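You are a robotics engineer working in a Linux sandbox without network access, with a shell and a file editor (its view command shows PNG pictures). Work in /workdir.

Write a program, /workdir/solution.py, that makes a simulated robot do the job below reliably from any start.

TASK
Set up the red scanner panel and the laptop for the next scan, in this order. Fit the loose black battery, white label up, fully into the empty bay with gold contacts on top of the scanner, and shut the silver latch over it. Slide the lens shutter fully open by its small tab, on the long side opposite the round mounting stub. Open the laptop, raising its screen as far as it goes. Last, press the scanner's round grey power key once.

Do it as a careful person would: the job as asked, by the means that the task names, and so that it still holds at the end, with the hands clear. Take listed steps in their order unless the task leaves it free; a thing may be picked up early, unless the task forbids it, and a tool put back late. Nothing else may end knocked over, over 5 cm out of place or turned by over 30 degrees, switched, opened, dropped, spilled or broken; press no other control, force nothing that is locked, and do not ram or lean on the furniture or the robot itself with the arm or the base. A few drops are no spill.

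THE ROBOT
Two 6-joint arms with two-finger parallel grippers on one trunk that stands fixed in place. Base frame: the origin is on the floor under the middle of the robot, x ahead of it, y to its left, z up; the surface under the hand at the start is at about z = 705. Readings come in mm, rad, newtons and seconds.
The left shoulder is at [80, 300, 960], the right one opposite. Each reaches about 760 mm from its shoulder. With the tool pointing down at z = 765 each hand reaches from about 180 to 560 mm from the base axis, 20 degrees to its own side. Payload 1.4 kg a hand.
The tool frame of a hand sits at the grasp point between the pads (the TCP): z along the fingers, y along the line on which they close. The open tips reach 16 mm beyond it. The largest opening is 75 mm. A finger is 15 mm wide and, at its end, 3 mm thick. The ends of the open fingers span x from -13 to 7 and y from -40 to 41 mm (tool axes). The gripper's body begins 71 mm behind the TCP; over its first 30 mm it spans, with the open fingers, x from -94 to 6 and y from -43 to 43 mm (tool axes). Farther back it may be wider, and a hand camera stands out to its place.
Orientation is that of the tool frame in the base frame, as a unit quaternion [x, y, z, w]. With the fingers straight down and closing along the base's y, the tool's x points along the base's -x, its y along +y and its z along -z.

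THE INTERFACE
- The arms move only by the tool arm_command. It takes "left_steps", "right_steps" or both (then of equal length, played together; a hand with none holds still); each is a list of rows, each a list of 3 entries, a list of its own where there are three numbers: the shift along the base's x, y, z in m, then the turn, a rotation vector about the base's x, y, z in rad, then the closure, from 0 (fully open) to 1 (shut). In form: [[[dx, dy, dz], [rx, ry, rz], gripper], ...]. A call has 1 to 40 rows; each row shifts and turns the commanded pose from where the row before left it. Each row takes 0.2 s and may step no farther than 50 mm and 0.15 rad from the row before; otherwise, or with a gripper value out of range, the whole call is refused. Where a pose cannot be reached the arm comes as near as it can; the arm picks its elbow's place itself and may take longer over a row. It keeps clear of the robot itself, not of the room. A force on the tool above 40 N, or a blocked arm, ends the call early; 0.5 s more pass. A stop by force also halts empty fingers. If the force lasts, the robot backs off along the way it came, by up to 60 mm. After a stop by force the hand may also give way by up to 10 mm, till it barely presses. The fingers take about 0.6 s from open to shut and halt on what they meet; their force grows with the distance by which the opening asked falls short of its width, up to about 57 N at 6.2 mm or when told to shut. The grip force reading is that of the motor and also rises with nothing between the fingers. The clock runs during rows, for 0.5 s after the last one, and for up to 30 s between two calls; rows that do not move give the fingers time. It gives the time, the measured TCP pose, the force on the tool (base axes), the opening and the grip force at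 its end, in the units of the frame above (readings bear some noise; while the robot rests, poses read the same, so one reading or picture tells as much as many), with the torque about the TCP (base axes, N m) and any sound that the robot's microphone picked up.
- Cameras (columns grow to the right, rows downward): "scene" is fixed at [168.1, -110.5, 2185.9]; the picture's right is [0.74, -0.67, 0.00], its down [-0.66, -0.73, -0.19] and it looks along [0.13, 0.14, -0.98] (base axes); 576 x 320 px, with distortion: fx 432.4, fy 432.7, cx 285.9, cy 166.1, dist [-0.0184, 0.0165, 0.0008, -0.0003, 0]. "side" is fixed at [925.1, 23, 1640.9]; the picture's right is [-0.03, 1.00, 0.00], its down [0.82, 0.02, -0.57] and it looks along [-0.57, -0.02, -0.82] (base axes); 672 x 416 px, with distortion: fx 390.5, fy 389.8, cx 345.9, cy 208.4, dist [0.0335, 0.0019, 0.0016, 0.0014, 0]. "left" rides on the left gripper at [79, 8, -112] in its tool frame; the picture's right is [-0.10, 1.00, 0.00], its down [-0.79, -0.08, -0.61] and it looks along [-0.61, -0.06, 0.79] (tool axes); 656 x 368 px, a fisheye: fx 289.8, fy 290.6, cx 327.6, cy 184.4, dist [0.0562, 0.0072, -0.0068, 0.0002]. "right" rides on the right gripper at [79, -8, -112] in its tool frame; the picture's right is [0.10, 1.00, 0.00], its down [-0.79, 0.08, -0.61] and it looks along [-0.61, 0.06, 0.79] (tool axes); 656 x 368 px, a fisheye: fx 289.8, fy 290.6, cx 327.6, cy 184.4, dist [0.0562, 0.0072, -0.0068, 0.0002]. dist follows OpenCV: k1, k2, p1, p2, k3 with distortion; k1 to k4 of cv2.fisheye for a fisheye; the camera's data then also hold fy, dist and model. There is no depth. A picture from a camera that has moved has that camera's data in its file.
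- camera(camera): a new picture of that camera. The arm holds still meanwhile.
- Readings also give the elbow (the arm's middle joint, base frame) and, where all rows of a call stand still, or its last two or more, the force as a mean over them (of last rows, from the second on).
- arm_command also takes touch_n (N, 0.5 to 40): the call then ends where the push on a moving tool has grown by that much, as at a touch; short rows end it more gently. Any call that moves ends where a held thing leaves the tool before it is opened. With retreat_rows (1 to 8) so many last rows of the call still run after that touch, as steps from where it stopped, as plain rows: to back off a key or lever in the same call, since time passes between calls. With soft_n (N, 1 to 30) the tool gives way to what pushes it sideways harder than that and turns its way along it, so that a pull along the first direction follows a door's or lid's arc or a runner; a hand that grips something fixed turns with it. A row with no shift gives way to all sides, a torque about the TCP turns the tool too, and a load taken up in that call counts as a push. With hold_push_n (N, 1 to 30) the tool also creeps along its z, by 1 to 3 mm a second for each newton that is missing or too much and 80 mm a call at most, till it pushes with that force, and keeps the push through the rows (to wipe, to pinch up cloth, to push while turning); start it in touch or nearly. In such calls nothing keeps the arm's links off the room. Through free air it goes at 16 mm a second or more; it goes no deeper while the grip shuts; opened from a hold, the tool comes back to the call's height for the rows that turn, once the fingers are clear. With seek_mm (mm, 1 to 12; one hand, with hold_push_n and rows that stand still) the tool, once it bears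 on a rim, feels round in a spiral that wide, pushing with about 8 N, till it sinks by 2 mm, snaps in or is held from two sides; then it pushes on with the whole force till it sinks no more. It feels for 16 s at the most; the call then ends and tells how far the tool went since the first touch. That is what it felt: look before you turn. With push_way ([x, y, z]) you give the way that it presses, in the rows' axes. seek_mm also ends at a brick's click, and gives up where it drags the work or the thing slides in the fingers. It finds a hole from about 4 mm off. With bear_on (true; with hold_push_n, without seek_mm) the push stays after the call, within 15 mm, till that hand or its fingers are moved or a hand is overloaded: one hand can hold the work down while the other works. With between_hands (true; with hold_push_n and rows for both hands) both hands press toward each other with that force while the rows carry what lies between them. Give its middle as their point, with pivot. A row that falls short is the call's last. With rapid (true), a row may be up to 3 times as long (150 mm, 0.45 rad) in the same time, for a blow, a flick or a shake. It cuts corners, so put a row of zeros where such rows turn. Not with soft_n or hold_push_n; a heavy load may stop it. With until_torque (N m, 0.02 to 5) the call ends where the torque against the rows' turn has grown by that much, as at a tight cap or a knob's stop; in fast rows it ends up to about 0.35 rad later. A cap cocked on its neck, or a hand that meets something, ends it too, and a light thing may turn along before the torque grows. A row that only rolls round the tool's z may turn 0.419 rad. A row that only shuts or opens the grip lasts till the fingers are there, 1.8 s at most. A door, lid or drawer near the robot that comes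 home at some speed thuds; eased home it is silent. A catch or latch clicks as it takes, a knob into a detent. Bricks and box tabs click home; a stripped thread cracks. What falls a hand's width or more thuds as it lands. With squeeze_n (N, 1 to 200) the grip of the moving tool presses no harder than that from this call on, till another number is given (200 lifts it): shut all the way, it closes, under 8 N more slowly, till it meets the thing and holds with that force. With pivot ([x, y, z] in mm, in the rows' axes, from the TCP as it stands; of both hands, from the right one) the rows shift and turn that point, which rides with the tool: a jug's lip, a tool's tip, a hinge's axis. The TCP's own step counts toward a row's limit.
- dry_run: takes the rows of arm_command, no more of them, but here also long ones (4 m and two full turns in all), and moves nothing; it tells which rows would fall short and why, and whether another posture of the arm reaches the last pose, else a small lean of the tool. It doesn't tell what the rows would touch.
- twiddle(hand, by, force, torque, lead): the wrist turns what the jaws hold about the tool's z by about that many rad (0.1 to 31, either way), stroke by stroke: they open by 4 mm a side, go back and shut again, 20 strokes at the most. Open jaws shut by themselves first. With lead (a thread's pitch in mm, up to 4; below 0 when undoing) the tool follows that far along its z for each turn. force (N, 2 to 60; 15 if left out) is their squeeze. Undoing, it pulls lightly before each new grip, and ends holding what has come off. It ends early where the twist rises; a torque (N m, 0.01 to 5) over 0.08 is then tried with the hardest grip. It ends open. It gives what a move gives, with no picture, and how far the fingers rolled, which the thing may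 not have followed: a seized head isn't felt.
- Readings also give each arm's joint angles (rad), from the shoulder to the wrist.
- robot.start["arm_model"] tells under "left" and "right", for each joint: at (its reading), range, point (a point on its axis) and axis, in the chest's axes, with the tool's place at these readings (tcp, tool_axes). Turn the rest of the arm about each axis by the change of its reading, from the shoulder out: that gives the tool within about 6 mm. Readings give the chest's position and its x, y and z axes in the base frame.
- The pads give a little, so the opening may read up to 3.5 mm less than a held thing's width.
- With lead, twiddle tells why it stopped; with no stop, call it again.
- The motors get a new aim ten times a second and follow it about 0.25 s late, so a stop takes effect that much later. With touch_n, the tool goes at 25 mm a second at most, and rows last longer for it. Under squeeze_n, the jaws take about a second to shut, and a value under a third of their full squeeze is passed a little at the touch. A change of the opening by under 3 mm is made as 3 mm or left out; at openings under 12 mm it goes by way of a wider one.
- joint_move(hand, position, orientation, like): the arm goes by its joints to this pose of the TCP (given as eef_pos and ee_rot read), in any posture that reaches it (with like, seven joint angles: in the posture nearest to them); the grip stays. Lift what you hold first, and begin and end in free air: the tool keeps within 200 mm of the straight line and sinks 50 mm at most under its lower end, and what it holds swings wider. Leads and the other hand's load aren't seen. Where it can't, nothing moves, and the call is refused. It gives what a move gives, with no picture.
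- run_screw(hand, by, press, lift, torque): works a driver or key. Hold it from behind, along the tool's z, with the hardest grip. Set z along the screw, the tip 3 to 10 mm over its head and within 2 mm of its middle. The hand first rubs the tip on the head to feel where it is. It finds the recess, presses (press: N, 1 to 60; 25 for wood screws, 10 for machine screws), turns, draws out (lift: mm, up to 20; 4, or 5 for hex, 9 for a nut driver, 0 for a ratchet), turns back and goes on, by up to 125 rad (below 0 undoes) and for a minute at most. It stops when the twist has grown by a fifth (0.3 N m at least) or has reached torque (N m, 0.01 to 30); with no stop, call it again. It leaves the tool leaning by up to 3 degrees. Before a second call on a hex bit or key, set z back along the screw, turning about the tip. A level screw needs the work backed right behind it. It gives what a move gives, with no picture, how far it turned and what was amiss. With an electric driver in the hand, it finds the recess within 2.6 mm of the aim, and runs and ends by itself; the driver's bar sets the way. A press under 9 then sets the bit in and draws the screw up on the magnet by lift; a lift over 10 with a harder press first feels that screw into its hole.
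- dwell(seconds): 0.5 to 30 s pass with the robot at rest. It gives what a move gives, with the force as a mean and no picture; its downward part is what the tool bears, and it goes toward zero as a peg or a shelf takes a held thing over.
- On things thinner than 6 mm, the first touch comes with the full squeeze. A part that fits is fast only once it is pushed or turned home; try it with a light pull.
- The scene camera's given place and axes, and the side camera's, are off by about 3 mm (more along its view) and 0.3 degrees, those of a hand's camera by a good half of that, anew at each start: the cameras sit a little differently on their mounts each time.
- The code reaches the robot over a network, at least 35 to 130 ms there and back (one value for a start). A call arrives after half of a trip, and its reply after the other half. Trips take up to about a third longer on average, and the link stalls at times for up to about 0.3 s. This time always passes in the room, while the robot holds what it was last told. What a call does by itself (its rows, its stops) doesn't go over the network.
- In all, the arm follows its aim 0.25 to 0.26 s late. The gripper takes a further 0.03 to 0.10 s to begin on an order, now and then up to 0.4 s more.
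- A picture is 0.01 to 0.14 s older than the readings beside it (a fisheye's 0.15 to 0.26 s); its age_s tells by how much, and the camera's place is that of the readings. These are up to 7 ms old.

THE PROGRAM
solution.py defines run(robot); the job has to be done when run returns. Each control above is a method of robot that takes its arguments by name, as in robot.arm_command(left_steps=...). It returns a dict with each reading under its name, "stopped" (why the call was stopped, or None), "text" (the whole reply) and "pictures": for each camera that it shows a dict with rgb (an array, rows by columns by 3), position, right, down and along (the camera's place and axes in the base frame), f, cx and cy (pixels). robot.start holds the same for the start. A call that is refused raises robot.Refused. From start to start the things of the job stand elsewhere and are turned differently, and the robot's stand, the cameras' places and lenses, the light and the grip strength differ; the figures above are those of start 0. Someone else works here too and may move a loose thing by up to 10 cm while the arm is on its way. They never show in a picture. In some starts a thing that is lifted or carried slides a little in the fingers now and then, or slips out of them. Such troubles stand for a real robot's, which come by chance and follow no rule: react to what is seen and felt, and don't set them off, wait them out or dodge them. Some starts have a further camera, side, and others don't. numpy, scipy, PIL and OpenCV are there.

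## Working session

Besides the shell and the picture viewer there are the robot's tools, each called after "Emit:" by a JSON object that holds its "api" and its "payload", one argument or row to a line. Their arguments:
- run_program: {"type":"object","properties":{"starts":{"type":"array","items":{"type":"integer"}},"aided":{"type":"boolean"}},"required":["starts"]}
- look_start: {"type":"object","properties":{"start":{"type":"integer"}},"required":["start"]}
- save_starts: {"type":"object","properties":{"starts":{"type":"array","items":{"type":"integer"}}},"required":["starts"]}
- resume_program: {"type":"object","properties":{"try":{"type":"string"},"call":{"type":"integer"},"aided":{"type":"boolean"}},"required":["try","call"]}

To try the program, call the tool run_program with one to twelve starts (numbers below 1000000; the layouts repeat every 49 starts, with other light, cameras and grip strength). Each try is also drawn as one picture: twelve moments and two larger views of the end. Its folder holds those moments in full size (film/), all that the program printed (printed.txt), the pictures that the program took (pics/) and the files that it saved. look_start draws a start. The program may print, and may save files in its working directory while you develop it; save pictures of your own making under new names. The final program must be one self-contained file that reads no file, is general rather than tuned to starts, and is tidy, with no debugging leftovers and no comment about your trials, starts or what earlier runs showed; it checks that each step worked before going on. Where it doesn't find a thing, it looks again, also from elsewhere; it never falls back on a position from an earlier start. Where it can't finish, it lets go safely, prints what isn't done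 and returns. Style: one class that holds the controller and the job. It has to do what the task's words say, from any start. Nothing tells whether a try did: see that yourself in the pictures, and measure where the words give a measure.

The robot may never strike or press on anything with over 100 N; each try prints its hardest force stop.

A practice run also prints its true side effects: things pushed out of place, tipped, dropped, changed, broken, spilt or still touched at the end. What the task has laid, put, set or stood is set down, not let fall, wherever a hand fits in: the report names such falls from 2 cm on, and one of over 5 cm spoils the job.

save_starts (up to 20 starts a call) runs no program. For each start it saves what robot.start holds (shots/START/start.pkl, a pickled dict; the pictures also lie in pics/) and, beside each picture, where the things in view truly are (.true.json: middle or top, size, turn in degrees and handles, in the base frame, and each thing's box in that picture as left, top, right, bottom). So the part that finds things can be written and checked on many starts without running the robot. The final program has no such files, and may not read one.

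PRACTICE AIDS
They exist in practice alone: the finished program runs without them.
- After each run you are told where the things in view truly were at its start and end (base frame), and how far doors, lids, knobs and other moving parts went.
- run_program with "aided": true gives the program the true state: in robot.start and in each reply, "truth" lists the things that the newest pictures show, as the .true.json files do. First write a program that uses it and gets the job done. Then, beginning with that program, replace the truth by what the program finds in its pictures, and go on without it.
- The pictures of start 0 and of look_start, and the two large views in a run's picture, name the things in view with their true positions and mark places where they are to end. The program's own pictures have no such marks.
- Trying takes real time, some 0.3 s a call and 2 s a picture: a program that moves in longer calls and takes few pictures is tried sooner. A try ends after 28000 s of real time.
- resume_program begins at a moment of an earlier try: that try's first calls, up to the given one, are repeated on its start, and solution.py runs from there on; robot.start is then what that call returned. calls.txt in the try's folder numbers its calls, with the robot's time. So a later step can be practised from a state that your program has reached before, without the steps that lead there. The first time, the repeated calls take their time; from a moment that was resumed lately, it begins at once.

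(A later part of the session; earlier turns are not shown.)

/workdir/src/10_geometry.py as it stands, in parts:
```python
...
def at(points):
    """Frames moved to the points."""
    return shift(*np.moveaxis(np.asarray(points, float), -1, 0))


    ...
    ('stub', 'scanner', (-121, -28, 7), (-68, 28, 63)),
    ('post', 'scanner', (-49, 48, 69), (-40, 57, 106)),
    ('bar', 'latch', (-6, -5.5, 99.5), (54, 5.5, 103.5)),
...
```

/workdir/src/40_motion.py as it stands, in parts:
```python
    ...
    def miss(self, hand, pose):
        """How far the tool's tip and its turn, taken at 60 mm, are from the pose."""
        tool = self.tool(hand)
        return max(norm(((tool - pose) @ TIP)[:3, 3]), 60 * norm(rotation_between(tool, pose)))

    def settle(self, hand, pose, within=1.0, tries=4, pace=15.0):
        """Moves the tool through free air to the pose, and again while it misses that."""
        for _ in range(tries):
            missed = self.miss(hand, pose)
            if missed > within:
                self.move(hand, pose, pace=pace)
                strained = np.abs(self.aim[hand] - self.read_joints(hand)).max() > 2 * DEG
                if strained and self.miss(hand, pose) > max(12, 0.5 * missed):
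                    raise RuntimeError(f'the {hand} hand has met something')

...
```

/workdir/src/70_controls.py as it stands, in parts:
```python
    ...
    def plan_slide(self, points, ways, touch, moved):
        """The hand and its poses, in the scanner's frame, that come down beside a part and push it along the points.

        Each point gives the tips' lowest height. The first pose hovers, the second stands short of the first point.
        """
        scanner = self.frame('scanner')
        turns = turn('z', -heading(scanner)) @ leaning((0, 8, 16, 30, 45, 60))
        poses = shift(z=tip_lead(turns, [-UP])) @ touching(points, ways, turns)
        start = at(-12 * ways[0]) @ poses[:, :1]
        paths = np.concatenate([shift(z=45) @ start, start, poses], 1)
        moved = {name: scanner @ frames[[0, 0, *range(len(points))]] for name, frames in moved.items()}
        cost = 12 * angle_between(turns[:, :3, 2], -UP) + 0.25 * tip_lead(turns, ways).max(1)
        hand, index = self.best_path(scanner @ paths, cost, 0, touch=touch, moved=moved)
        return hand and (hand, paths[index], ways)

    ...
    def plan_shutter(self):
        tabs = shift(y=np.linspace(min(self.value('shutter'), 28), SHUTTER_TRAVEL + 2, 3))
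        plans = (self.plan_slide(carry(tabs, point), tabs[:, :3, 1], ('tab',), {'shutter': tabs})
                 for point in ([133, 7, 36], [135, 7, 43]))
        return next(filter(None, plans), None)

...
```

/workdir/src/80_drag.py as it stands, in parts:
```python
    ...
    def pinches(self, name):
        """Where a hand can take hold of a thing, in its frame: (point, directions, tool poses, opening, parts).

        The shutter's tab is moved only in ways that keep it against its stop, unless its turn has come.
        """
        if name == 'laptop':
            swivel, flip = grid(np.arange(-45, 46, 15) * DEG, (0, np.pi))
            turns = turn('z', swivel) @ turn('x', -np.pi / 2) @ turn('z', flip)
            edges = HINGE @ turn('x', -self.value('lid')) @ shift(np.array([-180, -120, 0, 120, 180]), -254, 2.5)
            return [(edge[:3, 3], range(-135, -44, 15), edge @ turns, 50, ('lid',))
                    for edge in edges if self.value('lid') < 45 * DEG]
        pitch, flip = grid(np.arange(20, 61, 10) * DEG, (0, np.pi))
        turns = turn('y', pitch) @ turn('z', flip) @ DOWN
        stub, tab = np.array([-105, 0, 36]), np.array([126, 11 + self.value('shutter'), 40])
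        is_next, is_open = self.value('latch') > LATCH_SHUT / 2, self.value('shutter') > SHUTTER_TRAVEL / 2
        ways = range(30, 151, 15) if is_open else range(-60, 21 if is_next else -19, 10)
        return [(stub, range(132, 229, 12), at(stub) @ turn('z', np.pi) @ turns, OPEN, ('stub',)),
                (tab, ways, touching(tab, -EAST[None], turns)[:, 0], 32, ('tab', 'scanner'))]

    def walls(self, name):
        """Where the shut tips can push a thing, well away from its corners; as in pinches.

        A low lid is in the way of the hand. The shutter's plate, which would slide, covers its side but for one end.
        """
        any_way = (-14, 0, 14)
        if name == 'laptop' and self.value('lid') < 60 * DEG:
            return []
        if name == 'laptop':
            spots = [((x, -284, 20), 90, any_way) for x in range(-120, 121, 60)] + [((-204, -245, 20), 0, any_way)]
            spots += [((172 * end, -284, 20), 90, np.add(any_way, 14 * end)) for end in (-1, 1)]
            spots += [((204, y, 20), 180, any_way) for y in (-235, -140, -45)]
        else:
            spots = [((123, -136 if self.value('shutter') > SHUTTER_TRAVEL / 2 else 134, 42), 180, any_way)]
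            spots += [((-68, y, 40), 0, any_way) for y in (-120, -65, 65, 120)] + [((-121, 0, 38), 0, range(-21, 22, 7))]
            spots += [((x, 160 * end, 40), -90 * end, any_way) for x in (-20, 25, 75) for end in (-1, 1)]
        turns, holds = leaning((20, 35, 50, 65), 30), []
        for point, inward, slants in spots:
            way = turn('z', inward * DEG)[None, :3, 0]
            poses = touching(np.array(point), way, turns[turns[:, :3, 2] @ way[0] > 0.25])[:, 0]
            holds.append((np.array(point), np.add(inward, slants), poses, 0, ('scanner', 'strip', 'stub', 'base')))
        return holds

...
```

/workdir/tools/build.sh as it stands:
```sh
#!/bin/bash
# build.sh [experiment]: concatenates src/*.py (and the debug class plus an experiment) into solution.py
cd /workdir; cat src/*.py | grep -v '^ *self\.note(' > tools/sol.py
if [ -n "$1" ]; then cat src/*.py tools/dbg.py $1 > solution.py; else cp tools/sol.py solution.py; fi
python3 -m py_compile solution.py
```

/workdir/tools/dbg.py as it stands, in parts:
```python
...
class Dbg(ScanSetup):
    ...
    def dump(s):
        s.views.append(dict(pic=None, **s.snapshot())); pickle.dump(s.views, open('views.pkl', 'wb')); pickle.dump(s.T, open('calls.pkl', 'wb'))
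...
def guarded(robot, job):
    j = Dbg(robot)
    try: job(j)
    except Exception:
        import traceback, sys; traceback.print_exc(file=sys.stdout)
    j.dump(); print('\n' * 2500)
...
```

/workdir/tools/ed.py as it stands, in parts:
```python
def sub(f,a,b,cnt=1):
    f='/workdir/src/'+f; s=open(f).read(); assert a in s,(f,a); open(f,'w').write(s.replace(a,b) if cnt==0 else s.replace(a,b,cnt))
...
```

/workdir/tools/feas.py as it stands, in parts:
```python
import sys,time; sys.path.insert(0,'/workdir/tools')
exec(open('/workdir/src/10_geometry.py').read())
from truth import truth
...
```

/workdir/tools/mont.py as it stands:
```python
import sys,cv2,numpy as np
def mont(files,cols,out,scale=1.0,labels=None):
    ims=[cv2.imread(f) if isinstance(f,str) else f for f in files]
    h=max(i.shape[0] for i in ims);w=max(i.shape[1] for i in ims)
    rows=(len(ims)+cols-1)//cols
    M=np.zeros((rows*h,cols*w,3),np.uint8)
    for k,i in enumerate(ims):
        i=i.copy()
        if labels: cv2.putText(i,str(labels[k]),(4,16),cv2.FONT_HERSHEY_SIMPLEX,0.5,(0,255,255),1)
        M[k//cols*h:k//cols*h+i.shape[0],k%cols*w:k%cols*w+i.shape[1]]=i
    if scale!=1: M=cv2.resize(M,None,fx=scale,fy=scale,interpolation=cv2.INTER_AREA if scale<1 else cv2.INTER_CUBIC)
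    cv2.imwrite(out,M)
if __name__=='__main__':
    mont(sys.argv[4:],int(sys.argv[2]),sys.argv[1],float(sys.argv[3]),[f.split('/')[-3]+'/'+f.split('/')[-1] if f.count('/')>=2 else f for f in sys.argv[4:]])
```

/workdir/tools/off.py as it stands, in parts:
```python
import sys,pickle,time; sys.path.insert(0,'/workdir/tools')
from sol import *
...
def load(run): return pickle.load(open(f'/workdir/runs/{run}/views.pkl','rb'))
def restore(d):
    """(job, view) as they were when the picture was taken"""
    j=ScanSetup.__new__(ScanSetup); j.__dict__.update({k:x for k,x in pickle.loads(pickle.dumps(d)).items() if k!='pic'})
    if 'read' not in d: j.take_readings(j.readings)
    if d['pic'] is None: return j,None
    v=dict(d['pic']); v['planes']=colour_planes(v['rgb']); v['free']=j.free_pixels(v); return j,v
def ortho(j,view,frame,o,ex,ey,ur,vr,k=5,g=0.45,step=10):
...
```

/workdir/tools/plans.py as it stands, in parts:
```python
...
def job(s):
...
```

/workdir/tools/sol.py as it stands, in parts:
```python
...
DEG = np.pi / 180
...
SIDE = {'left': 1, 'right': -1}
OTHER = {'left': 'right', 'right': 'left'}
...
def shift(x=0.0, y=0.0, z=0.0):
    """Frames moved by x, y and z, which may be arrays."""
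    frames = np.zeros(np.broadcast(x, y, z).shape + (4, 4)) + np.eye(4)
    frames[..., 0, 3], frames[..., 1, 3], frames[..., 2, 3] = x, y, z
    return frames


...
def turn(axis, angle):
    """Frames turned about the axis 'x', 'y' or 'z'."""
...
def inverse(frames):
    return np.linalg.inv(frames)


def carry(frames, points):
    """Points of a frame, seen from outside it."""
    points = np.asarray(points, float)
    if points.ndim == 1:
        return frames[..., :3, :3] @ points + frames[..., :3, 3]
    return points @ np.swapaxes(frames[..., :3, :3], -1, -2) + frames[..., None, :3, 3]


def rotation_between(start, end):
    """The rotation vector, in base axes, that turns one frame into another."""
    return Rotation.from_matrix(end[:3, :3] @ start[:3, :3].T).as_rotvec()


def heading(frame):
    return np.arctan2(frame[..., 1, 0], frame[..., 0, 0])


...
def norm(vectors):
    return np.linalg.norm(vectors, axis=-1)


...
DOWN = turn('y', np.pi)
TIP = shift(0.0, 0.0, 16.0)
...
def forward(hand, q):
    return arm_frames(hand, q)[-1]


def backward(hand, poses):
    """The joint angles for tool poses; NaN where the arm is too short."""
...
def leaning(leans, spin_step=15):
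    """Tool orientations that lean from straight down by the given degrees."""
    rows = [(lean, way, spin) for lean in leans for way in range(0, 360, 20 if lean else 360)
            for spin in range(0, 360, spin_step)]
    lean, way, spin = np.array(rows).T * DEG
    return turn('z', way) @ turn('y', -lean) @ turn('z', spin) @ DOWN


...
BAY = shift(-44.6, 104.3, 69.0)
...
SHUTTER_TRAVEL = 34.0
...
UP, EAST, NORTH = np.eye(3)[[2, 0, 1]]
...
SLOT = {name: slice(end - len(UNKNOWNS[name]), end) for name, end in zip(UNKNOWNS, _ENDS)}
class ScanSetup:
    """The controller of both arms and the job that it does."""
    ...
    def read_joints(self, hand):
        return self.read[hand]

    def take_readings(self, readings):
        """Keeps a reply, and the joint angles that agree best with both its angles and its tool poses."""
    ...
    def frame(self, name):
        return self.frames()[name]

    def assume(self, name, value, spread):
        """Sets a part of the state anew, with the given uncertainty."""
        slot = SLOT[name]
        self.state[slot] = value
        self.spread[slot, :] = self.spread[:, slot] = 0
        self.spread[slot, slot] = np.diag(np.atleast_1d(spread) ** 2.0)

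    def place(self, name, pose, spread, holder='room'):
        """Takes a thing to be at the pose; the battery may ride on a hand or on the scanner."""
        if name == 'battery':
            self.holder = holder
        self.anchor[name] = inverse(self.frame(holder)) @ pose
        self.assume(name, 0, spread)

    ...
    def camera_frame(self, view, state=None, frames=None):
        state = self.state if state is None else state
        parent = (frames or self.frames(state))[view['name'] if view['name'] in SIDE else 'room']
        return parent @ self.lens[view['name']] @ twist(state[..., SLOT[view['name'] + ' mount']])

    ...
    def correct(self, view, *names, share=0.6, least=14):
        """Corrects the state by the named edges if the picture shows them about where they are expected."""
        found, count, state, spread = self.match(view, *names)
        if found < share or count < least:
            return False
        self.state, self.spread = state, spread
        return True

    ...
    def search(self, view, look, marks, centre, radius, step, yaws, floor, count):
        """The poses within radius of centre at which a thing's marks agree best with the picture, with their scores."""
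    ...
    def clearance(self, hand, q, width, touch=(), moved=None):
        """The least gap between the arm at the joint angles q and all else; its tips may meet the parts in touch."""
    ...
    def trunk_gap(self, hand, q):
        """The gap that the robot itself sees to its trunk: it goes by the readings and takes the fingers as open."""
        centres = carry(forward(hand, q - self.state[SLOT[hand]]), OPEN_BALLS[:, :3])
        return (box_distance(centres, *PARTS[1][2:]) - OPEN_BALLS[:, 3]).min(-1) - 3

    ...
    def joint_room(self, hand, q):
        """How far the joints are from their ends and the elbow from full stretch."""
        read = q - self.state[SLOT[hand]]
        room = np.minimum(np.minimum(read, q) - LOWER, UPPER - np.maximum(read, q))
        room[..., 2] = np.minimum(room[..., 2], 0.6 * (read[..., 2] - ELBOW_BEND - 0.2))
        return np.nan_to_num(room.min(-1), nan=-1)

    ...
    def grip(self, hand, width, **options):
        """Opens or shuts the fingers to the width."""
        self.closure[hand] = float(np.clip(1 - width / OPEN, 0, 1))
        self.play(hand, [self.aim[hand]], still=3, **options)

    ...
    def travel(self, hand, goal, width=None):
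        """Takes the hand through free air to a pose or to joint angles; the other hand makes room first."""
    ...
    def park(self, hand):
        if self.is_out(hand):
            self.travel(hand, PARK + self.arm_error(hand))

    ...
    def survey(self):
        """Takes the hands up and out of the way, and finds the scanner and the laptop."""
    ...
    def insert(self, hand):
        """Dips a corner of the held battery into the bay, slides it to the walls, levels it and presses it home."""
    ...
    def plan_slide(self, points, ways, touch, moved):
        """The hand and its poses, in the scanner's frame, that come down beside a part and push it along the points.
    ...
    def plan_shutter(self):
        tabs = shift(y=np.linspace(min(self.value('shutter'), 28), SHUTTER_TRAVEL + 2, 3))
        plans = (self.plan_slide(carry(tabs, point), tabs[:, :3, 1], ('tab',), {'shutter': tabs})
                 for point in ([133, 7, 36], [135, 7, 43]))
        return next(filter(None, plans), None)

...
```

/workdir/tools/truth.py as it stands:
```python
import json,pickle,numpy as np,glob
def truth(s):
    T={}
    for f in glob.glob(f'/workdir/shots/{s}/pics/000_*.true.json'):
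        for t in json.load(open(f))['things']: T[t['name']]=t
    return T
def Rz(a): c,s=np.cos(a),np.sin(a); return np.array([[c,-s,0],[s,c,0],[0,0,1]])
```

```bash
cd /workdir; tools/py <<'E'
from off import *
ims=[]
for s in (299,327,308,333,312,321,341,302):
    V=load(f'049_start{s}')
    best=None
    for i,d in enumerate(V):
        if d['pic'] is None or d['pic']['name'] not in SIDE or 'scanner' not in d['anchor']: continue
        j=ScanSetup.__new__(ScanSetup); j.__dict__.update({k:x for k,x in d.items() if k!='pic'})
        e=carry(inverse(j.frame('scanner')),j.camera_frame(d['pic'])[:3,3])
        if e[0]>124 and e[2]>120 and abs(e[1])<150:
            sc=abs(np.arctan2(e[0]-126,e[2]-60))*300+norm(e-[126,10,60])
            p=carry(inverse(j.camera_frame(d['pic']))@j.frame('scanner'),[126,10,60])
            if p[2]>0.6*norm(p) and (best is None or sc<best[0]): best=sc,i,e
    if not best: continue
    j,v=restore(V[best[1]]); j.correct(v,'scanner')
    print(s,best)
    im=ortho(j,v,j.frame('scanner'),(0,0,62),(0,1,0),(1,0,0),(-30,60),(105,150),k=7,step=5); ims.append(im)
while len(ims)%2: ims.append(ims[0]*0)
cv2.imwrite('/workdir/v/a.png',np.vstack([np.hstack(ims[i:i+2]) for i in range(0,len(ims),2)]))
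E
```

```text
299 (np.float64(246.11116546891827), 31, array([159.75087814,  51.31157759, 244.16458561]))
327 (np.float64(302.43355531024696), 7, array([130.17955365,  11.93194884, 358.19340822]))
308 (np.float64(439.0703876628196), 24, array([267.79001929,  11.25487473, 194.26895568]))
333 (np.float64(228.99164999546002), 25, array([165.40999721,  40.68290037, 194.52282354]))
312 (np.float64(146.43968425114198), 32, array([128.03747541,  55.35969114, 194.43222627]))
321 (np.float64(295.09045706593014), 28, array([175.63286746, -97.4196963 , 237.4122565 ]))
341 (np.float64(208.91619599174888), 32, array([148.78076029,   5.72228081, 226.52326816]))
```

View /workdir/v/a.png

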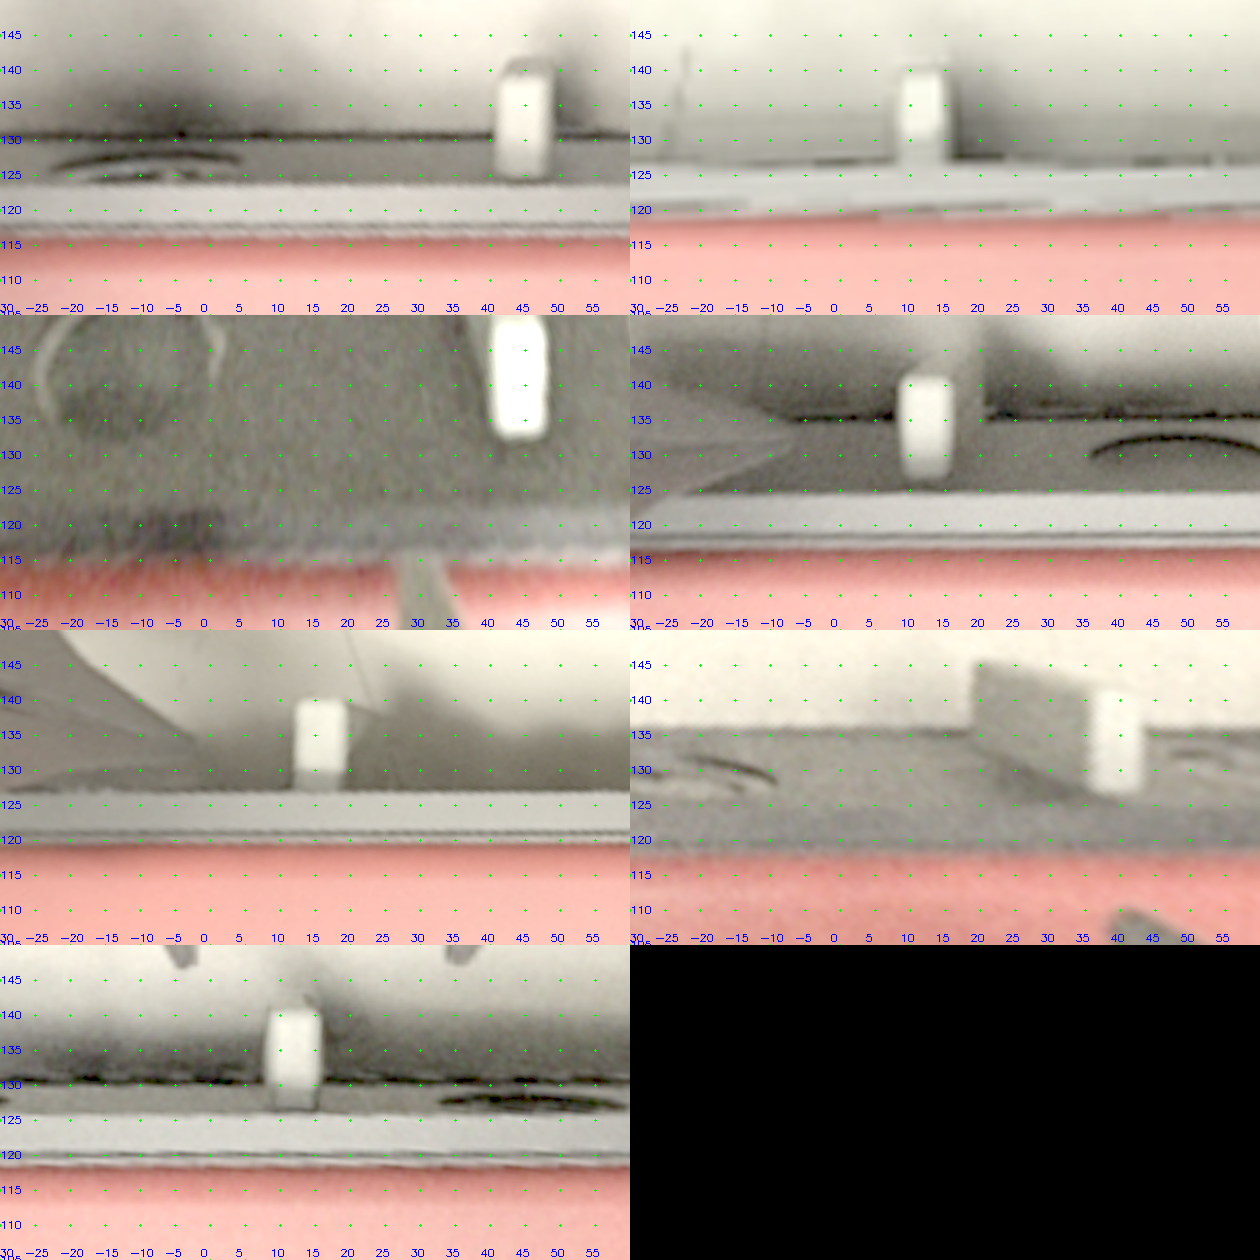

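```bash
cd /workdir; python3 - <<'E'
import sys; sys.path.insert(0,'/workdir/tools')
from ed import *
sub('10_geometry.py','''    ('post', 'scanner',''','''    ('rail', 'scanner', (123, -155, 54), (126.5, 155, 60)),
    ('post', 'scanner',''')
sub('80_drag.py',"32, ('tab', 'scanner'))]","32, ('tab', 'scanner', 'rail'))]")
sub('80_drag.py',"('scanner', 'strip', 'stub', 'base')","('scanner', 'strip', 'stub', 'rail', 'base')")
sub('70_controls.py',"start = at(-12 * ways[0]) @ poses[:, :1]","start = at(4 * EAST - 12 * ways[0]) @ poses[:, :1]")
sub('70_controls.py',"([133, 7, 36], [135, 7, 43])","([135, 7, 36], [136, 7, 43])")
sub('40_motion.py',"if strained and self.miss(hand, pose) > max(12, 0.5 * missed):","if strained and missed > 12 and self.miss(hand, pose) > max(12, 0.5 * missed):")
E
tools/allplans 0 1 2 3 4 5 6 7 9 10 11 12 13 14 15 16 19 20 21 22 23 24 25 26 28 30 31 32 33 35 37 38 39 40 41 42 43 44 45 46 48 | cut -c1-300
```

```text
 0 l0 | lid l[-180 -219]@-90>[ 6 -45 14]=1.1(4s) | back l[-172 -284]@90>[-0 2 0]=0.0
 1 l-10>stop r0 | lid l[-180 -219]@-90>[ 6 -45 14]=1.1(6s) | back l[-172 -284]@90>[-0 2 0]=0.0
 2 l-10>stop r0 | lid l[-180 -219]@-75>[ 18 -42 16]=1.1(5s) | back l[-120 -284]@104>[-1 1 3]=0.1
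 3 l20 | tab r[-105 0]@132>[-21 30 -14]=0.8f[ 87 192](16s) | back r[-20 160]@-76>[-21 -10 -13]=0.5f[ 55 159]
 4 l-10>stop r-10 | tab l[ 75 -160]@90>[-4 51 10]=0.9f[239 291](123s) | lid l[-180 -219]@-60>[ 12 -19 8]=0.5 | back r[ 75 160]@-90>[-0 -9 -2]=0.2f[202 226]
 5 l-20>stop r-10 | lid l[-180 -219]@-60>[ 12 -19 8]=0.5
 6 r0 | lid l[-180 -219]@-90>[ 6 -45 14]=1.1(6s) | back l[-172 -284]@90>[-0 2 0]=0.0
 7 l-10>stop r0 | lid l[-180 -219]@-60>[ 12 -19 8]=0.5
 9 l0>stop r-10 | lid l[-180 -219]@-90>[ 6 -45 14]=1.1(6s) | back l[-172 -284]@90>[-0 2 0]=0.0
10 r-10>stop l10 | lid l[-180 -219]@-90>[ 4 -40 13]=0.9(8s) | back l[-172 -284]@62>[17 0 7]=0.4
11 l-20 | lid l[-180 -219]@-60>[ 12 -19 8]=0.5
12 l0>stop l0 | lid l[-180 -219]@-75>[ 18 -42 16]=1.1(7s) | back l[-120 -284]@104>[-1 1 3]=0.1
13 r-10>stop r0 | lid l[-180 -219]@-90>[ 6 -45 14]=1.1(4s) | back l[-172 -284]@90>[-0 2 0]=0.0
14 l-20>stop l20
15 l-20 | lid l[-180 -219]@-90>[ 6 -45 14]=1.1(6s) | back l[-172 -284]@90>[-0 2 0]=0.0
16 l0 | lid l[-180 -219]@-90>[ 6 -45 14]=1.1 | back l[-172 -284]@90>[-0 2 0]=0.0
19 l-30>stop l0
20 r-10>stop r-10 | lid l[-180 -219]@-90>[ 6 -45 14]=1.1(6s) | back l[-172 -284]@90>[-0 2 0]=0.0
21 r-10>stop r0 | lid l[-180 -219]@-90>[ 6 -45 14]=1.1 | back l[-172 -284]@90>[-0 2 0]=0.0
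22 l-10 | lid l[-180 -219]@-60>[ 31 -38 17]=1.2(7s) | back l[-120 -284]@104>[9 9 3]=0.2
23 l-10 | lid l[-180 -219]@-90>[ 6 -45 14]=1.1 | back l[-172 -284]@90>[-0 2 0]=0.0
24 l-30
25 r-10>stop r0 | lid l[-180 -219]@-90>[ 6 -45 14]=1.1 | back l[-172 -284]@90>[-0 2 0]=0.0
26 l-10>stop r-10 | lid l[-180 -219]@-90>[ 6 -45 14]=1.1(6s) | back l[-172 -284]@90>[-0 2 0]=0.0
28 r10 | lid l[-180 -219]@-90>[ 6 -45 14]=1.1(6s) | back l[-172 -284]@90>[-0 2 0]=0.0
30 l-20>stop l20
31 l0>stop r-10 | tab l[ 75 -160]@90>[-6 60 12]=1.1f[274 343](146s) | lid l[-180 -219]@-90>[ 6 -45 14]=1.1(6s) | back l[-172 -284]@90>[-0 2 0]=0.0 | back r[ 75 160]@-90>[ -0 -17 -3]=0.3f[232 267]
32 l-20>stop l20
33 l-30>stop l0
35 l-20 | lid l[-180 -219]@-90>[ 6 -45 14]=1.1(6s) | back l[-172 -284]@90>[-0 2 0]=0.0
37 l0>stop r0 | lid l[-180 -219]@-75>[ 18 -42 16]=1.1(6s) | back l[-120 -284]@104>[-1 1 3]=0.1
38 l-30 | lid l[-180 -219]@-90>[ 4 -40 13]=0.9(6s) | back l[-172 -284]@90>[-0 2 0]=0.0
39 l-30
40 r-10>stop r-10 | lid l[-180 -219]@-90>[ 6 -45 14]=1.1(5s) | back l[-172 -284]@90>[-0 2 0]=0.0
41 l-20>stop l0 | lid l[-180 -219]@-60>[ 12 -19 8]=0.5
42 r10 | lid l[-180 -219]@-90>[ 6 -45 14]=1.1(6s) | back l[-172 -284]@90>[-0 2 0]=0.0
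43 l-20 | lid l[-180 -219]@-60>[ 12 -19 8]=0.5
44 l-10 | lid l[-180 -219]@-90>[ 6 -45 14]=1.1(4s) | back l[-172 -284]@90>[-0 2 0]=0.0
45 l0 | lid l[-180 -219]@-60>[ 31 -38 17]=1.2(8s) | back l[-120 -284]@104>[9 9 3]=0.2
46 l0>stop r-10 | tab r[-20 160]@-104>[ -5 -41 13]=0.9f[158 210](25s) | lid l[-180 -219]@-90>[ 6 -45 14]=1.1(5s) | back l[-172 -284]@90>[-0 2 0]=0.0 | back l[ -20 -160]@90>[-11 -6 7]=0.3f[203 240]
48 r-10>stop r0 | lid l[-180 -219]@-90>[ 6 -45 14]=1.1(7s) | back l[-172 -284]@90>[-0 2 0]=0.0
```

```bash
cd /workdir; tools/py <<'E'
from plans import *
import sol
for s in (1,3,4,31,46,5,7,9,8,36):
    j=job(s); j.place('battery',j.frame('scanner')@BAY,[1]*6,'scanner'); j.assume('latch',np.pi/2,0.1)
    S=j.frame('scanner'); o='%d tab at %s heading %.0f'%(s,carry(S,[135,11,36]).round(),heading(S)/DEG)
    for variant in ('all','notrunk'):
        if variant=='notrunk': j.trunk_gap=lambda h,q: 99
        p=j.plan_shutter()
        if not p: o+=' | none'; continue
        hand,path,_=p; q=backward(hand,S@path)
        o+=' | %s z%s x%s tip %s trunk %s'%(hand,path[2][:3,2].round(2),path[2][:3,0].round(2),(path[2]@TIP)[:3,3].round(),ScanSetup.trunk_gap(j,hand,q).round())
    print(o)
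E
```

```text
1 tab at [258.  23. 741.] heading 108 | left z[-0.18  0.2  -0.96] x[-0.19  0.95  0.24] tip [135.   1.  37.] trunk [88. 89. 79. 62. 45.] | right z[-0.09  0.1  -0.99] x[-0.99  0.05  0.1 ] tip [135.   4.  37.] trunk [ 34.  34.  24.   7. -11.]
3 tab at [204.  42. 741.] heading 147 | none | right z[ 0.12  0.08 -0.99] x[-0.06  1.    0.07] tip [136.   1.  44.] trunk [  5.   5.   2.  -8. -15.]
4 tab at [ 216. -116.  741.] heading -169 | none | right z[ 0.05 -0.13 -0.99] x[ 0.19  0.97 -0.12] tip [136.  -2.  44.] trunk [-13. -15.  -9.  -6.  -2.]
31 tab at [ 213. -172.  741.] heading -163 | none | right z[ 0.08 -0.12 -0.99] x[ 0.05 -0.99  0.12] tip [136. -11.  44.] trunk [-14. -15.  -8.  -3.   3.]
46 tab at [ 223. -120.  741.] heading -172 | none | left z[ 0.  0. -1.] x[-0.14 -0.99 -0.  ] tip [135.  -9.  36.] trunk [-12. -13.  -7.  -4.  -2.]
5 tab at [ 433. -100.  741.] heading 1 | right z[-0.11  0.09 -0.99] x[-0.32  0.94  0.12] tip [135.   0.  37.] trunk [223. 223. 219. 219. 219.] | right z[-0.11  0.09 -0.99] x[-0.32  0.94  0.12] tip [135.   0.  37.] trunk [223. 223. 219. 219. 219.]
7 tab at [ 456. -179.  741.] heading -9 | right z[-0.12  0.07 -0.99] x[-0.99  0.01  0.12] tip [135.   4.  37.] trunk [278. 282. 280. 283. 286.] | right z[-0.12  0.07 -0.99] x[-0.99  0.01  0.12] tip [135.   4.  37.] trunk [278. 282. 280. 283. 286.]
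9 tab at [ 225. -168.  741.] heading 179 | right z[ 0.14  0.   -0.99] x[-0.02  1.   -0.  ] tip [136.   0.  43.] trunk [5. 4. 8. 8. 8.] | right z[ 0. -0. -1.] x[-0.02  1.   -0.  ] tip [135.   0.  36.] trunk [-5. -6. -2. -2. -3.]
8 tab at [650. -49. 741.] heading 77 | left z[-0.63 -0.59 -0.5 ] x[ 0.77 -0.46 -0.43] tip [136. -11.  47.] trunk [390. 390. 378. 360. 342.] | left z[-0.63 -0.59 -0.5 ] x[ 0.77 -0.46 -0.43] tip [136. -11.  47.] trunk [390. 390. 378. 360. 342.]
36 tab at [ 471. -125.  741.] heading 162 | right z[-0.1   0.09 -0.99] x[-0.05  0.99  0.1 ] tip [135.   1.  37.] trunk [245. 245. 245. 240. 234.] | right z[-0.1   0.09 -0.99] x[-0.05  0.99  0.1 ] tip [135.   1.  37.] trunk [245. 245. 245. 240. 234.]
```

```bash
cd /workdir; tools/pr 042_start248 160 | grep -n '!!\|shutter\|Mishap'; tools/py <<'E'
from plans import *
import sol
for s in (3,4,31,46,9):
    j=job(s); j.place('battery',j.frame('scanner')@BAY,[1]*6,'scanner'); j.assume('latch',np.pi/2,0.1)
    S=j.frame('scanner'); print('%d tab at %s heading %.0f'%(s,carry(S,[135,11,36]).round(),heading(S)/DEG))
    tabs = shift(y=np.linspace(0, SHUTTER_TRAVEL + 2, 3))
    for point in ([136,7,43],[137,7,44],[138,7,45],[139,7,45],[140,7,44]):
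        p=j.plan_slide(carry(tabs, point), tabs[:, :3, 1], ('tab',), {'shutter': tabs})
        if not p: print('  ',point,'none'); continue
        hand,path,_=p; q=backward(hand,S@path)
        print('  ',point,'%s z%s x%s tip %s trunk %s'%(hand,path[2][:3,2].round(2),path[2][:3,0].round(2),(path[2]@TIP)[:3,3].round(),ScanSetup.trunk_gap(j,hand,q).round()), j.clearance(hand,q,0,('tab',),{}).round(1))
E
```

```text
59:shutter 36.5 t118
60:DONE open the shutter t118
3 tab at [204.  42. 741.] heading 147
   [136, 7, 43] none
   [137, 7, 44] none
   [138, 7, 45] none
   [139, 7, 45] none
   [140, 7, 44] none
4 tab at [ 216. -116.  741.] heading -169
   [136, 7, 43] none
   [137, 7, 44] none
   [138, 7, 45] none
   [139, 7, 45] none
   [140, 7, 44] none
31 tab at [ 213. -172.  741.] heading -163
   [136, 7, 43] none
   [137, 7, 44] none
   [138, 7, 45] none
   [139, 7, 45] none
   [140, 7, 44] none
46 tab at [ 223. -120.  741.] heading -172
   [136, 7, 43] none
   [137, 7, 44] left z[ 0.17  0.22 -0.96] x[ 0.14 -0.97 -0.19] tip [137.  -6.  45.] trunk [ 2.  0.  6.  8. 11.] [1.8 0.1 1.  1.  1. ]
   [138, 7, 45] left z[ 0.23  0.15 -0.96] x[ 0.05 -0.99 -0.14] tip [138.  -7.  46.] trunk [ 5.  3.  9. 11. 14.] [5.3 3.1 0.7 0.7 0.7]
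   [139, 7, 45] left z[ 0.23  0.15 -0.96] x[ 0.05 -0.99 -0.14] tip [139.  -7.  46.] trunk [ 4.  2.  8. 10. 13.] [4.3 2.1 1.6 1.6 1.6]
   [140, 7, 44] right z[ 0.18 -0.2  -0.96] x[ 0.32  0.94 -0.14] tip [140.  -3.  45.] trunk [ 4.  2.  7. 10. 12.] [4.  1.7 0.1 0.1 0.1]
9 tab at [ 225. -168.  741.] heading 179
   [136, 7, 43] right z[ 0.14  0.   -0.99] x[-0.02  1.   -0.  ] tip [136.   0.  43.] trunk [5. 4. 8. 8. 8.] [4.8 4.5 0.8 0.8 0.8]
   [137, 7, 44] right z[ 0.14  0.   -0.99] x[-0.02  1.   -0.  ] tip [137.   0.  44.] trunk [4. 3. 7. 7. 7.] [4.  3.5 2.  2.  2. ]
   [138, 7, 45] right z[ 0.14  0.   -0.99] x[-0.02  1.   -0.  ] tip [138.   0.  45.] trunk [3. 2. 6. 6. 6.] [3.3 2.5 3.4 3.4 3.4]
   [139, 7, 45] right z[ 0.14  0.   -0.99] x[-0.02  1.   -0.  ] tip [139.   0.  45.] trunk [2. 1. 5. 5. 5.] [2.4 1.5 4.3 4.3 4.3]
   [140, 7, 44] right z[ 0.13  0.05 -0.99] x[0.15 0.99 0.07] tip [140.   0.  45.] trunk [2. 1. 5. 5. 4.] [1.7 1.3 1.  1.  1. ]
```

```bash
cd /workdir; tools/py <<'E'
from off import *
import pickle
for run,t0,t1 in (('042_start248',90,118),('049_start295',172,186)):
    V=load(run); C=pickle.load(open(f'/workdir/runs/{run}/calls.pkl','rb'))
    d=[v for v in V if v['readings']['t']>t0][1]; j=ScanSetup.__new__(ScanSetup); j.__dict__.update({k:x for k,x in d.items() if k!='pic'})
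    S=j.frame('scanner'); print(run)
    for hand,tt,aim,read,F,Tq,w in C:
        if t0<tt<t1:
            e=j.state[SLOT[hand]]; T=forward(hand,read+e)
            print(hand,tt,'tip',(inverse(S)@T@TIP)[:3,3].round(),'x',T[:3,0].round(2),'z',T[:3,2].round(2),'read-true',(forward(hand,read)-T)[:3,3].round(),'gap read %.1f aim %.1f'%(j.trunk_gap(hand,read+e),j.trunk_gap(hand,aim+e)))
E
```

```text
042_start248
left 92.1 tip [136.  -6.  94.] x [ 0.11  0.72 -0.68] z [-0.36 -0.61 -0.71] read-true [ 0. -4.  2.] gap read 4.9 aim 6.5
left 93.6 tip [139. -10.  66.] x [ 0.11  0.72 -0.68] z [-0.37 -0.61 -0.7 ] read-true [ 0. -4.  2.] gap read 6.1 aim 5.9
left 94.6 tip [136. -10.  68.] x [ 0.11  0.72 -0.68] z [-0.35 -0.61 -0.7 ] read-true [ 0. -4.  2.] gap read 8.0 aim 9.7
left 96.1 tip [139. -10.  44.] x [ 0.1   0.72 -0.68] z [-0.36 -0.61 -0.71] read-true [ 0. -4.  2.] gap read 3.8 aim 4.3
left 97.0 tip [135. -10.  46.] x [ 0.11  0.72 -0.68] z [-0.36 -0.61 -0.71] read-true [ 0. -4.  2.] gap read 6.4 aim 8.3
left 98.2 tip [135.   2.  44.] x [ 0.11  0.72 -0.68] z [-0.35 -0.61 -0.71] read-true [-0. -4.  2.] gap read -0.7 aim 0.1
left 99.2 tip [136.   4.  46.] x [ 0.11  0.73 -0.68] z [-0.35 -0.61 -0.71] read-true [-0. -4.  2.] gap read -2.5 aim 0.4
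left 100.3 tip [137.   7.  45.] x [ 0.11  0.73 -0.67] z [-0.35 -0.61 -0.72] read-true [-0. -4.  2.] gap read -5.1 aim -4.8
left 101.5 tip [138.  11.  45.] x [ 0.11  0.73 -0.67] z [-0.36 -0.6  -0.71] read-true [-0. -4.  2.] gap read -8.3 aim -7.8
left 102.7 tip [136.  20.  47.] x [ 0.11  0.72 -0.68] z [-0.36 -0.61 -0.71] read-true [-0. -4.  3.] gap read -11.3 aim -11.8
left 104.1 tip [136.  33.  47.] x [ 0.11  0.72 -0.68] z [-0.36 -0.61 -0.71] read-true [-1. -4.  3.] gap read -14.7 aim -14.7
left 105.0 tip [136.  37.  46.] x [ 0.11  0.73 -0.68] z [-0.36 -0.61 -0.71] read-true [-1. -4.  3.] gap read -14.7 aim -14.7
left 106.0 tip [138.  38.  44.] x [ 0.11  0.73 -0.67] z [-0.36 -0.6  -0.71] read-true [-1. -4.  3.] gap read -14.7 aim -14.7
left 107.0 tip [138.  40.  45.] x [ 0.11  0.73 -0.68] z [-0.36 -0.61 -0.71] read-true [-1. -4.  3.] gap read -14.7 aim -14.7
left 107.9 tip [138.  40.  44.] x [ 0.11  0.73 -0.67] z [-0.36 -0.6  -0.71] read-true [-1. -4.  3.] gap read -14.7 aim -14.7
left 109.1 tip [138.  41.  45.] x [ 0.1   0.73 -0.67] z [-0.36 -0.61 -0.71] read-true [-1. -4.  3.] gap read -14.7 aim -14.7
left 110.3 tip [138.  41.  45.] x [ 0.1   0.73 -0.67] z [-0.36 -0.61 -0.71] read-true [-1. -4.  3.] gap read -14.7 aim -14.7
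left 111.4 tip [138.  39.  44.] x [ 0.1   0.74 -0.67] z [-0.35 -0.6  -0.72] read-true [-1. -4.  3.] gap read -14.7 aim -14.7
left 113.2 tip [147.  41.  93.] x [ 0.1   0.73 -0.67] z [-0.35 -0.6  -0.71] read-true [-1. -4.  2.] gap read -13.9 aim -11.9
left 117.5 tip [150. -24. 120.] x [-0.94  0.1   0.32] z [-0.32 -0.55 -0.77] read-true [ 2. -4.  2.] gap read 32.2 aim 36.0
049_start295
right 173.0 tip [136. -12.  59.] x [ 0.   -1.   -0.01] z [-0.01  0.01 -1.  ] read-true [-0. 10. -4.] gap read 40.3 aim 36.8
right 174.4 tip [137. -11.  36.] x [ 0.   -1.   -0.02] z [-0.    0.02 -1.  ] read-true [-1. 10. -4.] gap read 38.8 aim 35.6
right 175.8 tip [136.   1.  36.] x [ 0.   -1.   -0.02] z [-0.01  0.02 -1.  ] read-true [-1. 10. -4.] gap read 28.4 aim 25.6
right 176.8 tip [137.   2.  36.] x [ 0.01 -1.   -0.03] z [-0.    0.03 -1.  ] read-true [-1. 10. -3.] gap read 26.5 aim 22.3
right 177.9 tip [136.  11.  37.] x [ 0.01 -1.   -0.01] z [-0.02  0.01 -1.  ] read-true [-1. 10. -4.] gap read 19.7 aim 11.7
right 179.3 tip [137.  23.  37.] x [ 0.01 -1.   -0.03] z [-0.    0.03 -1.  ] read-true [-1. 10. -3.] gap read 5.7 aim -1.7
right 180.5 tip [137.  35.  37.] x [ 0.01 -1.   -0.02] z [-0.01  0.02 -1.  ] read-true [-1. 10. -3.] gap read -5.1 aim -11.7
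right 181.5 tip [137.  36.  36.] x [ 0.01 -1.   -0.03] z [ 0.    0.03 -1.  ] read-true [-1. 10. -3.] gap read -7.1 aim -14.2
right 182.5 tip [138.  38.  36.] x [ 0.01 -1.   -0.03] z [-0.    0.03 -1.  ] read-true [-1. 10. -3.] gap read -8.4 aim -14.7
right 183.5 tip [138.  38.  36.] x [ 0.01 -1.   -0.03] z [-0.    0.03 -1.  ] read-true [-1. 10. -3.] gap read -8.4 aim -14.7
right 184.3 tip [138.  38.  36.] x [ 0.01 -1.   -0.03] z [-0.    0.03 -1.  ] read-true [-1. 10. -3.] gap read -8.4 aim -8.4
right 185.2 tip [138.  38.  36.] x [ 0.01 -1.   -0.03] z [-0.    0.03 -1.  ] read-true [-1. 10. -3.] gap read -8.4 aim -8.4
```

```bash
cd /workdir; tools/py <<'E'
import pickle
M=pickle.load(open('/workdir/runs/051_start1/map.pkl','rb'))
for m in M[:4]: print(m[0],m[2][:700],'\n')
E
cat runs/050_start1/solution.py | tail -30; tools/pr 050_start1 300 | head -30
```

```text
left left hand would fall short: row 8, 9, 10, 11, 12, 13, 14, 15, 16, 17, 18, 19, 20, 21, 22, 23, 24, 25, 26, 27, 28, 29, 30, 31, 32, 33, 34, 35, 36, 37, 38, 39 (row 8: the arm would meet the robot's body; short by 6.0 mm and 0.0 rad; no clear posture reaches the last pose from here) 

left left hand would fall short: row 19, 20, 21, 22, 23, 24, 25, 26, 27, 28, 29, 30, 31, 32, 33, 34, 35, 36, 37, 38, 39 (row 19: the arm would meet the robot's body; short by 6.0 mm and 0.0 rad; no clear posture reaches the last pose from here) 

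left left hand would fall short: row 24, 25, 26, 27, 28, 29, 30, 31, 32, 33, 34, 35, 36, 37, 38, 39 (row 24: the arm would meet the robot's body; short by 5.0 mm and 0.0 rad; no clear posture reaches the last pose from here) 

left left hand would fall short: row 25, 26, 27, 28, 29, 30, 31, 32, 33, 34, 35, 36, 37, 38, 39 (row 25: the arm would meet the robot's body; short by 6.0 mm and 0.0 rad; no clear posture reaches the last pose from here) 

        return ok
    def detect(s, view, name, *a, **kw):
        ok = super().detect(view, name, *a, **kw)
        if (name in ('scanner', 'laptop') and not ok) or (name in ROLLS and ok) or (name == 'flank'): print('  detect', view['name'], name, ok)
        return ok
def guarded(robot, job):
    j = Dbg(robot)
    try: job(j)
    except Exception:
        import traceback, sys; traceback.print_exc(file=sys.stdout)
    j.dump(); print('\n' * 2500)
def resumed(robot, run, t, job):
    """goes on from the state kept with the last picture at robot time t"""
    V = pickle.load(open(f'/workdir/runs/{run}/views.pkl', 'rb'))
    d = [d for d in V if abs(d['readings']['t'] - t) < 0.06][0]
    robot.start['pictures'] = {'scene': None}
    j = Dbg(robot); truth = j.truth
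    j.__dict__.update({k: x for k, x in d.items() if k != 'pic'}); j.truth = truth
    try: job(j)
    except Exception:
        import traceback, sys; traceback.print_exc(file=sys.stdout)
    j.dump(); print('\n' * 2500)
def run(robot): guarded(robot, job)
def job(j):
    hand='right'; here=forward(hand,j.read_joints(hand))
    for k,(z,spin) in enumerate(((755,90),(755,0),(800,90))):
        P=shift(300,28,z)@turn('z',spin*DEG)@DOWN
        rows=[[((P-here)[:3,3]/1000).tolist(),rotation_between(here,P).tolist(),1]]+[[[-0.005,0,0],[0,0,0],1]]*30
        r=j.robot.dry_run(right_steps=rows)
        print({k:v for k,v in r.items() if k not in ('pictures','text','truth')}); print(r['text'])
/workdir/runs/050_start1
{'stopped': None, 'right hand would fall short': "row 17, 18, 19, 20, 21, 22, 23, 24, 25, 26, 27, 28, 29, 30, 31 (row 17: the arm would meet the robot's body; short by 7.0 mm and 0.0 rad; no clear posture reaches the last pose from here)"}
right hand would fall short: row 17, 18, 19, 20, 21, 22, 23, 24, 25, 26, 27, 28, 29, 30, 31 (row 17: the arm would meet the robot's body; short by 7.0 mm and 0.0 rad; no clear posture reaches the last pose from here)
{'stopped': None, 'right hand would fall short': "row 28, 29, 30, 31 (row 28: the arm would meet the robot's body; short by 7.0 mm and 0.0 rad; no clear posture reaches the last pose from here; it does with the tool turned by [0.0, 0.524, 0.0] rad about the base axes)"}
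right hand would fall short: row 28, 29, 30, 31 (row 28: the arm would meet the robot's body; short by 7.0 mm and 0.0 rad; no clear posture reaches the last pose from here; it does with the tool turned by [0.0, 0.524, 0.0] rad about the base axes)
{'stopped': None, 'right hand would fall short': "row 17, 18, 19, 20, 21, 22, 23, 24, 25, 26, 27, 28, 29, 30, 31 (row 17: the arm would meet the robot's body; short by 7.0 mm and 0.0 rad; no clear posture reaches the last pose from here)"}
right hand would fall short: row 17, 18, 19, 20, 21, 22, 23, 24, 25, 26, 27, 28, 29, 30, 31 (row 17: the arm would meet the robot's body; short by 7.0 mm and 0.0 rad; no clear posture reaches the last pose from here)
```

```bash
cd /workdir; cat > exp/e22.py <<'E'
def run(robot): guarded(robot, job)
def job(j):
    import re
    rng=np.random.default_rng(3); out=[]
    j.survey()
    hand='left'
    def dry(P,g):
        here=forward(hand,j.aim[hand])
        rows=[[((P-here)[:3,3]/1000).tolist(),rotation_between(here,P).tolist(),g]]+[[[-0.004,0,0],[0,0,0],g]]*38
        t=j.robot.dry_run(**{hand+'_steps':rows})['text']; m=re.search(r'\(row (\d+): ([^;]*); short by ([\d.]+)',t)
        return (P[0,3]-4*(int(m[1])-1)+float(m[3]),m[2]) if m else t[:60]
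    for z,spin,lean in ((760,90,0),(760,-90,0),(800,90,0),(760,90,12)):
        P=shift(290,200,z)@turn('y',lean*DEG)@turn('z',spin*DEG)@DOWN
        j.travel(hand,P,75); print('open',z,spin,lean,dry(P,0),dry(P,1))
        j.grip(hand,0); print('shut',dry(P,0),dry(P,1))
        for k in range(30):
            r=j.robot.arm_command(left_steps=[[[-0.005,0,0],[0,0,0],1]]); j.take_readings(r)
            extra=[l for l in r['text'].split('\n') if l.split(':')[0] not in r and l.strip() or 'reach' in l]
            if k>8 or extra: print('  aim x %.0f'%(forward(hand,j.aim[hand])[0,3]-5*(k+1)),r['left_eef_pos'],r['left_ft_force'],r['stopped'],extra,'gap %.1f'%j.trunk_gap(hand,j.read[hand]+j.state[SLOT[hand]]))
            if extra or r['stopped']: break
        for step in ([0,0.008,0],[0,0,0.008],[0,0,0.03],[0.01,0,0],[0.05,0,0]):
            r=j.robot.arm_command(left_steps=[[step,[0,0,0],1]]); j.take_readings(r)
            print('  step',step,r['left_eef_pos'],r['stopped'],[l for l in r['text'].split('\n') if 'reach' in l])
        j.aim[hand]=j.read_joints(hand)
    for hand in SIDE:
      j.park(OTHER[hand]); j.travel(hand,np.array([0.2,0.5,1.7,0.9,np.pi/2,0])); j.grip(hand,0); here=forward(hand,j.aim[hand])
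      turns=leaning((0,10,20,30,45,60),15)
      n=0
      while n<200:
        R=turns[rng.integers(len(turns))]
        P=shift(340,SIDE[hand]*rng.uniform(-60,420),rng.uniform(720,850))@R
        path=shift(-6.0*np.arange(39))@P; q=backward(hand,path); room=j.joint_room(hand,q)
        if room[:24].min()<0.05 or norm(rotation_between(here,P))>2.6: continue
        n+=1
        rows=[[((P-here)[:3,3]/1000).tolist(),rotation_between(here,P).tolist(),1]]+[[[-0.006,0,0],[0,0,0],1]]*38
        r=j.robot.dry_run(**{hand+'_steps':rows})
        out.append((hand,P,r['text']))
    pickle.dump(out,open('map.pkl','wb'))
E
tools/build.sh exp/e22.py
```

```text
(no output)
```

Emit:
{"api": "run_program", "payload": {
  "starts": [5],
  "aided": true
}}

```text
start 5: the program ran to its end; ended at 140 s after 537 calls; force stops 0; side effects: none; picture: runs/053_start5/film.png
truly, at the start (base frame, mm): red scanner panel middle [298.0, -113.0, 755.0], turned 1.0 degrees; battery latch middle [284.0, -61.0, 811.0], turned to 90.0 degrees (shut 0.0, open 90.0); lens shutter middle [423.0, -123.0, 742.0], slid to 0.0 (shut 0.0, open 34.0); laptop lid middle [687.0, 140.0, 815.0], turned to 30.0 degrees (shut 0.0, open 110.0); scanner power key middle [261.0, -236.0, 775.0], slid to -0.0 (shut 0.0, open 2.0); scanner scan key middle [260.0, -196.0, 775.0], slid to -0.0 (shut 0.0, open 2.0); battery pack middle [250.0, 200.0, 720.0], turned -90.0 degrees; laptop space key middle [648.0, 196.0, 738.0], slid to -0.0 (shut 0.0, open 2.0); laptop middle [664.0, 168.0, 725.0], turned -87.0 degrees; laptop escape key middle [738.0, 316.0, 738.0], slid to -0.0 (shut 0.0, open 2.0); laptop enter key middle [692.0, 60.0, 738.0], slid to -0.0 (shut 0.0, open 2.0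); laptop cord middle [566.0, 431.0, 540.0]
truly, at the end (base frame, mm): red scanner panel middle [298.0, -113.0, 755.0], turned 1.0 degrees; battery latch middle [284.0, -61.0, 811.0], turned to 90.0 degrees (shut 0.0, open 90.0); lens shutter middle [423.0, -123.0, 742.0], slid to 0.0 (shut 0.0, open 34.0); laptop lid middle [687.0, 140.0, 815.0], turned to 30.0 degrees (shut 0.0, open 110.0); scanner power key middle [261.0, -236.0, 775.0], slid to -0.0 (shut 0.0, open 2.0); scanner scan key middle [260.0, -196.0, 775.0], slid to -0.0 (shut 0.0, open 2.0)
truly, parts that move: battery latch turns from 0 (shut) to 90 (open) degrees: 90 at the start, 90 to 90 on the way, 90 at the end; lens shutter slides from 0 (shut) to 34 (open) mm: 0 at the start, 0 to 0 on the way, 0 at the end; laptop lid turns from 0 (shut) to 110 (open) degrees: 30 at the start, 30 to 30 on the way, 30 at the end; scanner power key slides from 0 (shut) to 2 (open) mm: -0 at the start, -0 to -0 on the way, -0 at the end; scanner scan key slides from 0 (shut) to 2 (open) mm: -0 at the start, -0 to -0 on the way, -0 at the end; laptop space key slides from 0 (shut) to 2 (open) mm: -0 at the start, -0 to -0 on the way, -0 at the end; laptop escape key slides from 0 (shut) to 2 (open) mm: -0 at the start, -0 to -0 on the way, -0 at the end; laptop enter key slides from 0 (shut) to 2 (open) mm: -0 at the start, -0 to -0 on the way, -0 at the end
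```

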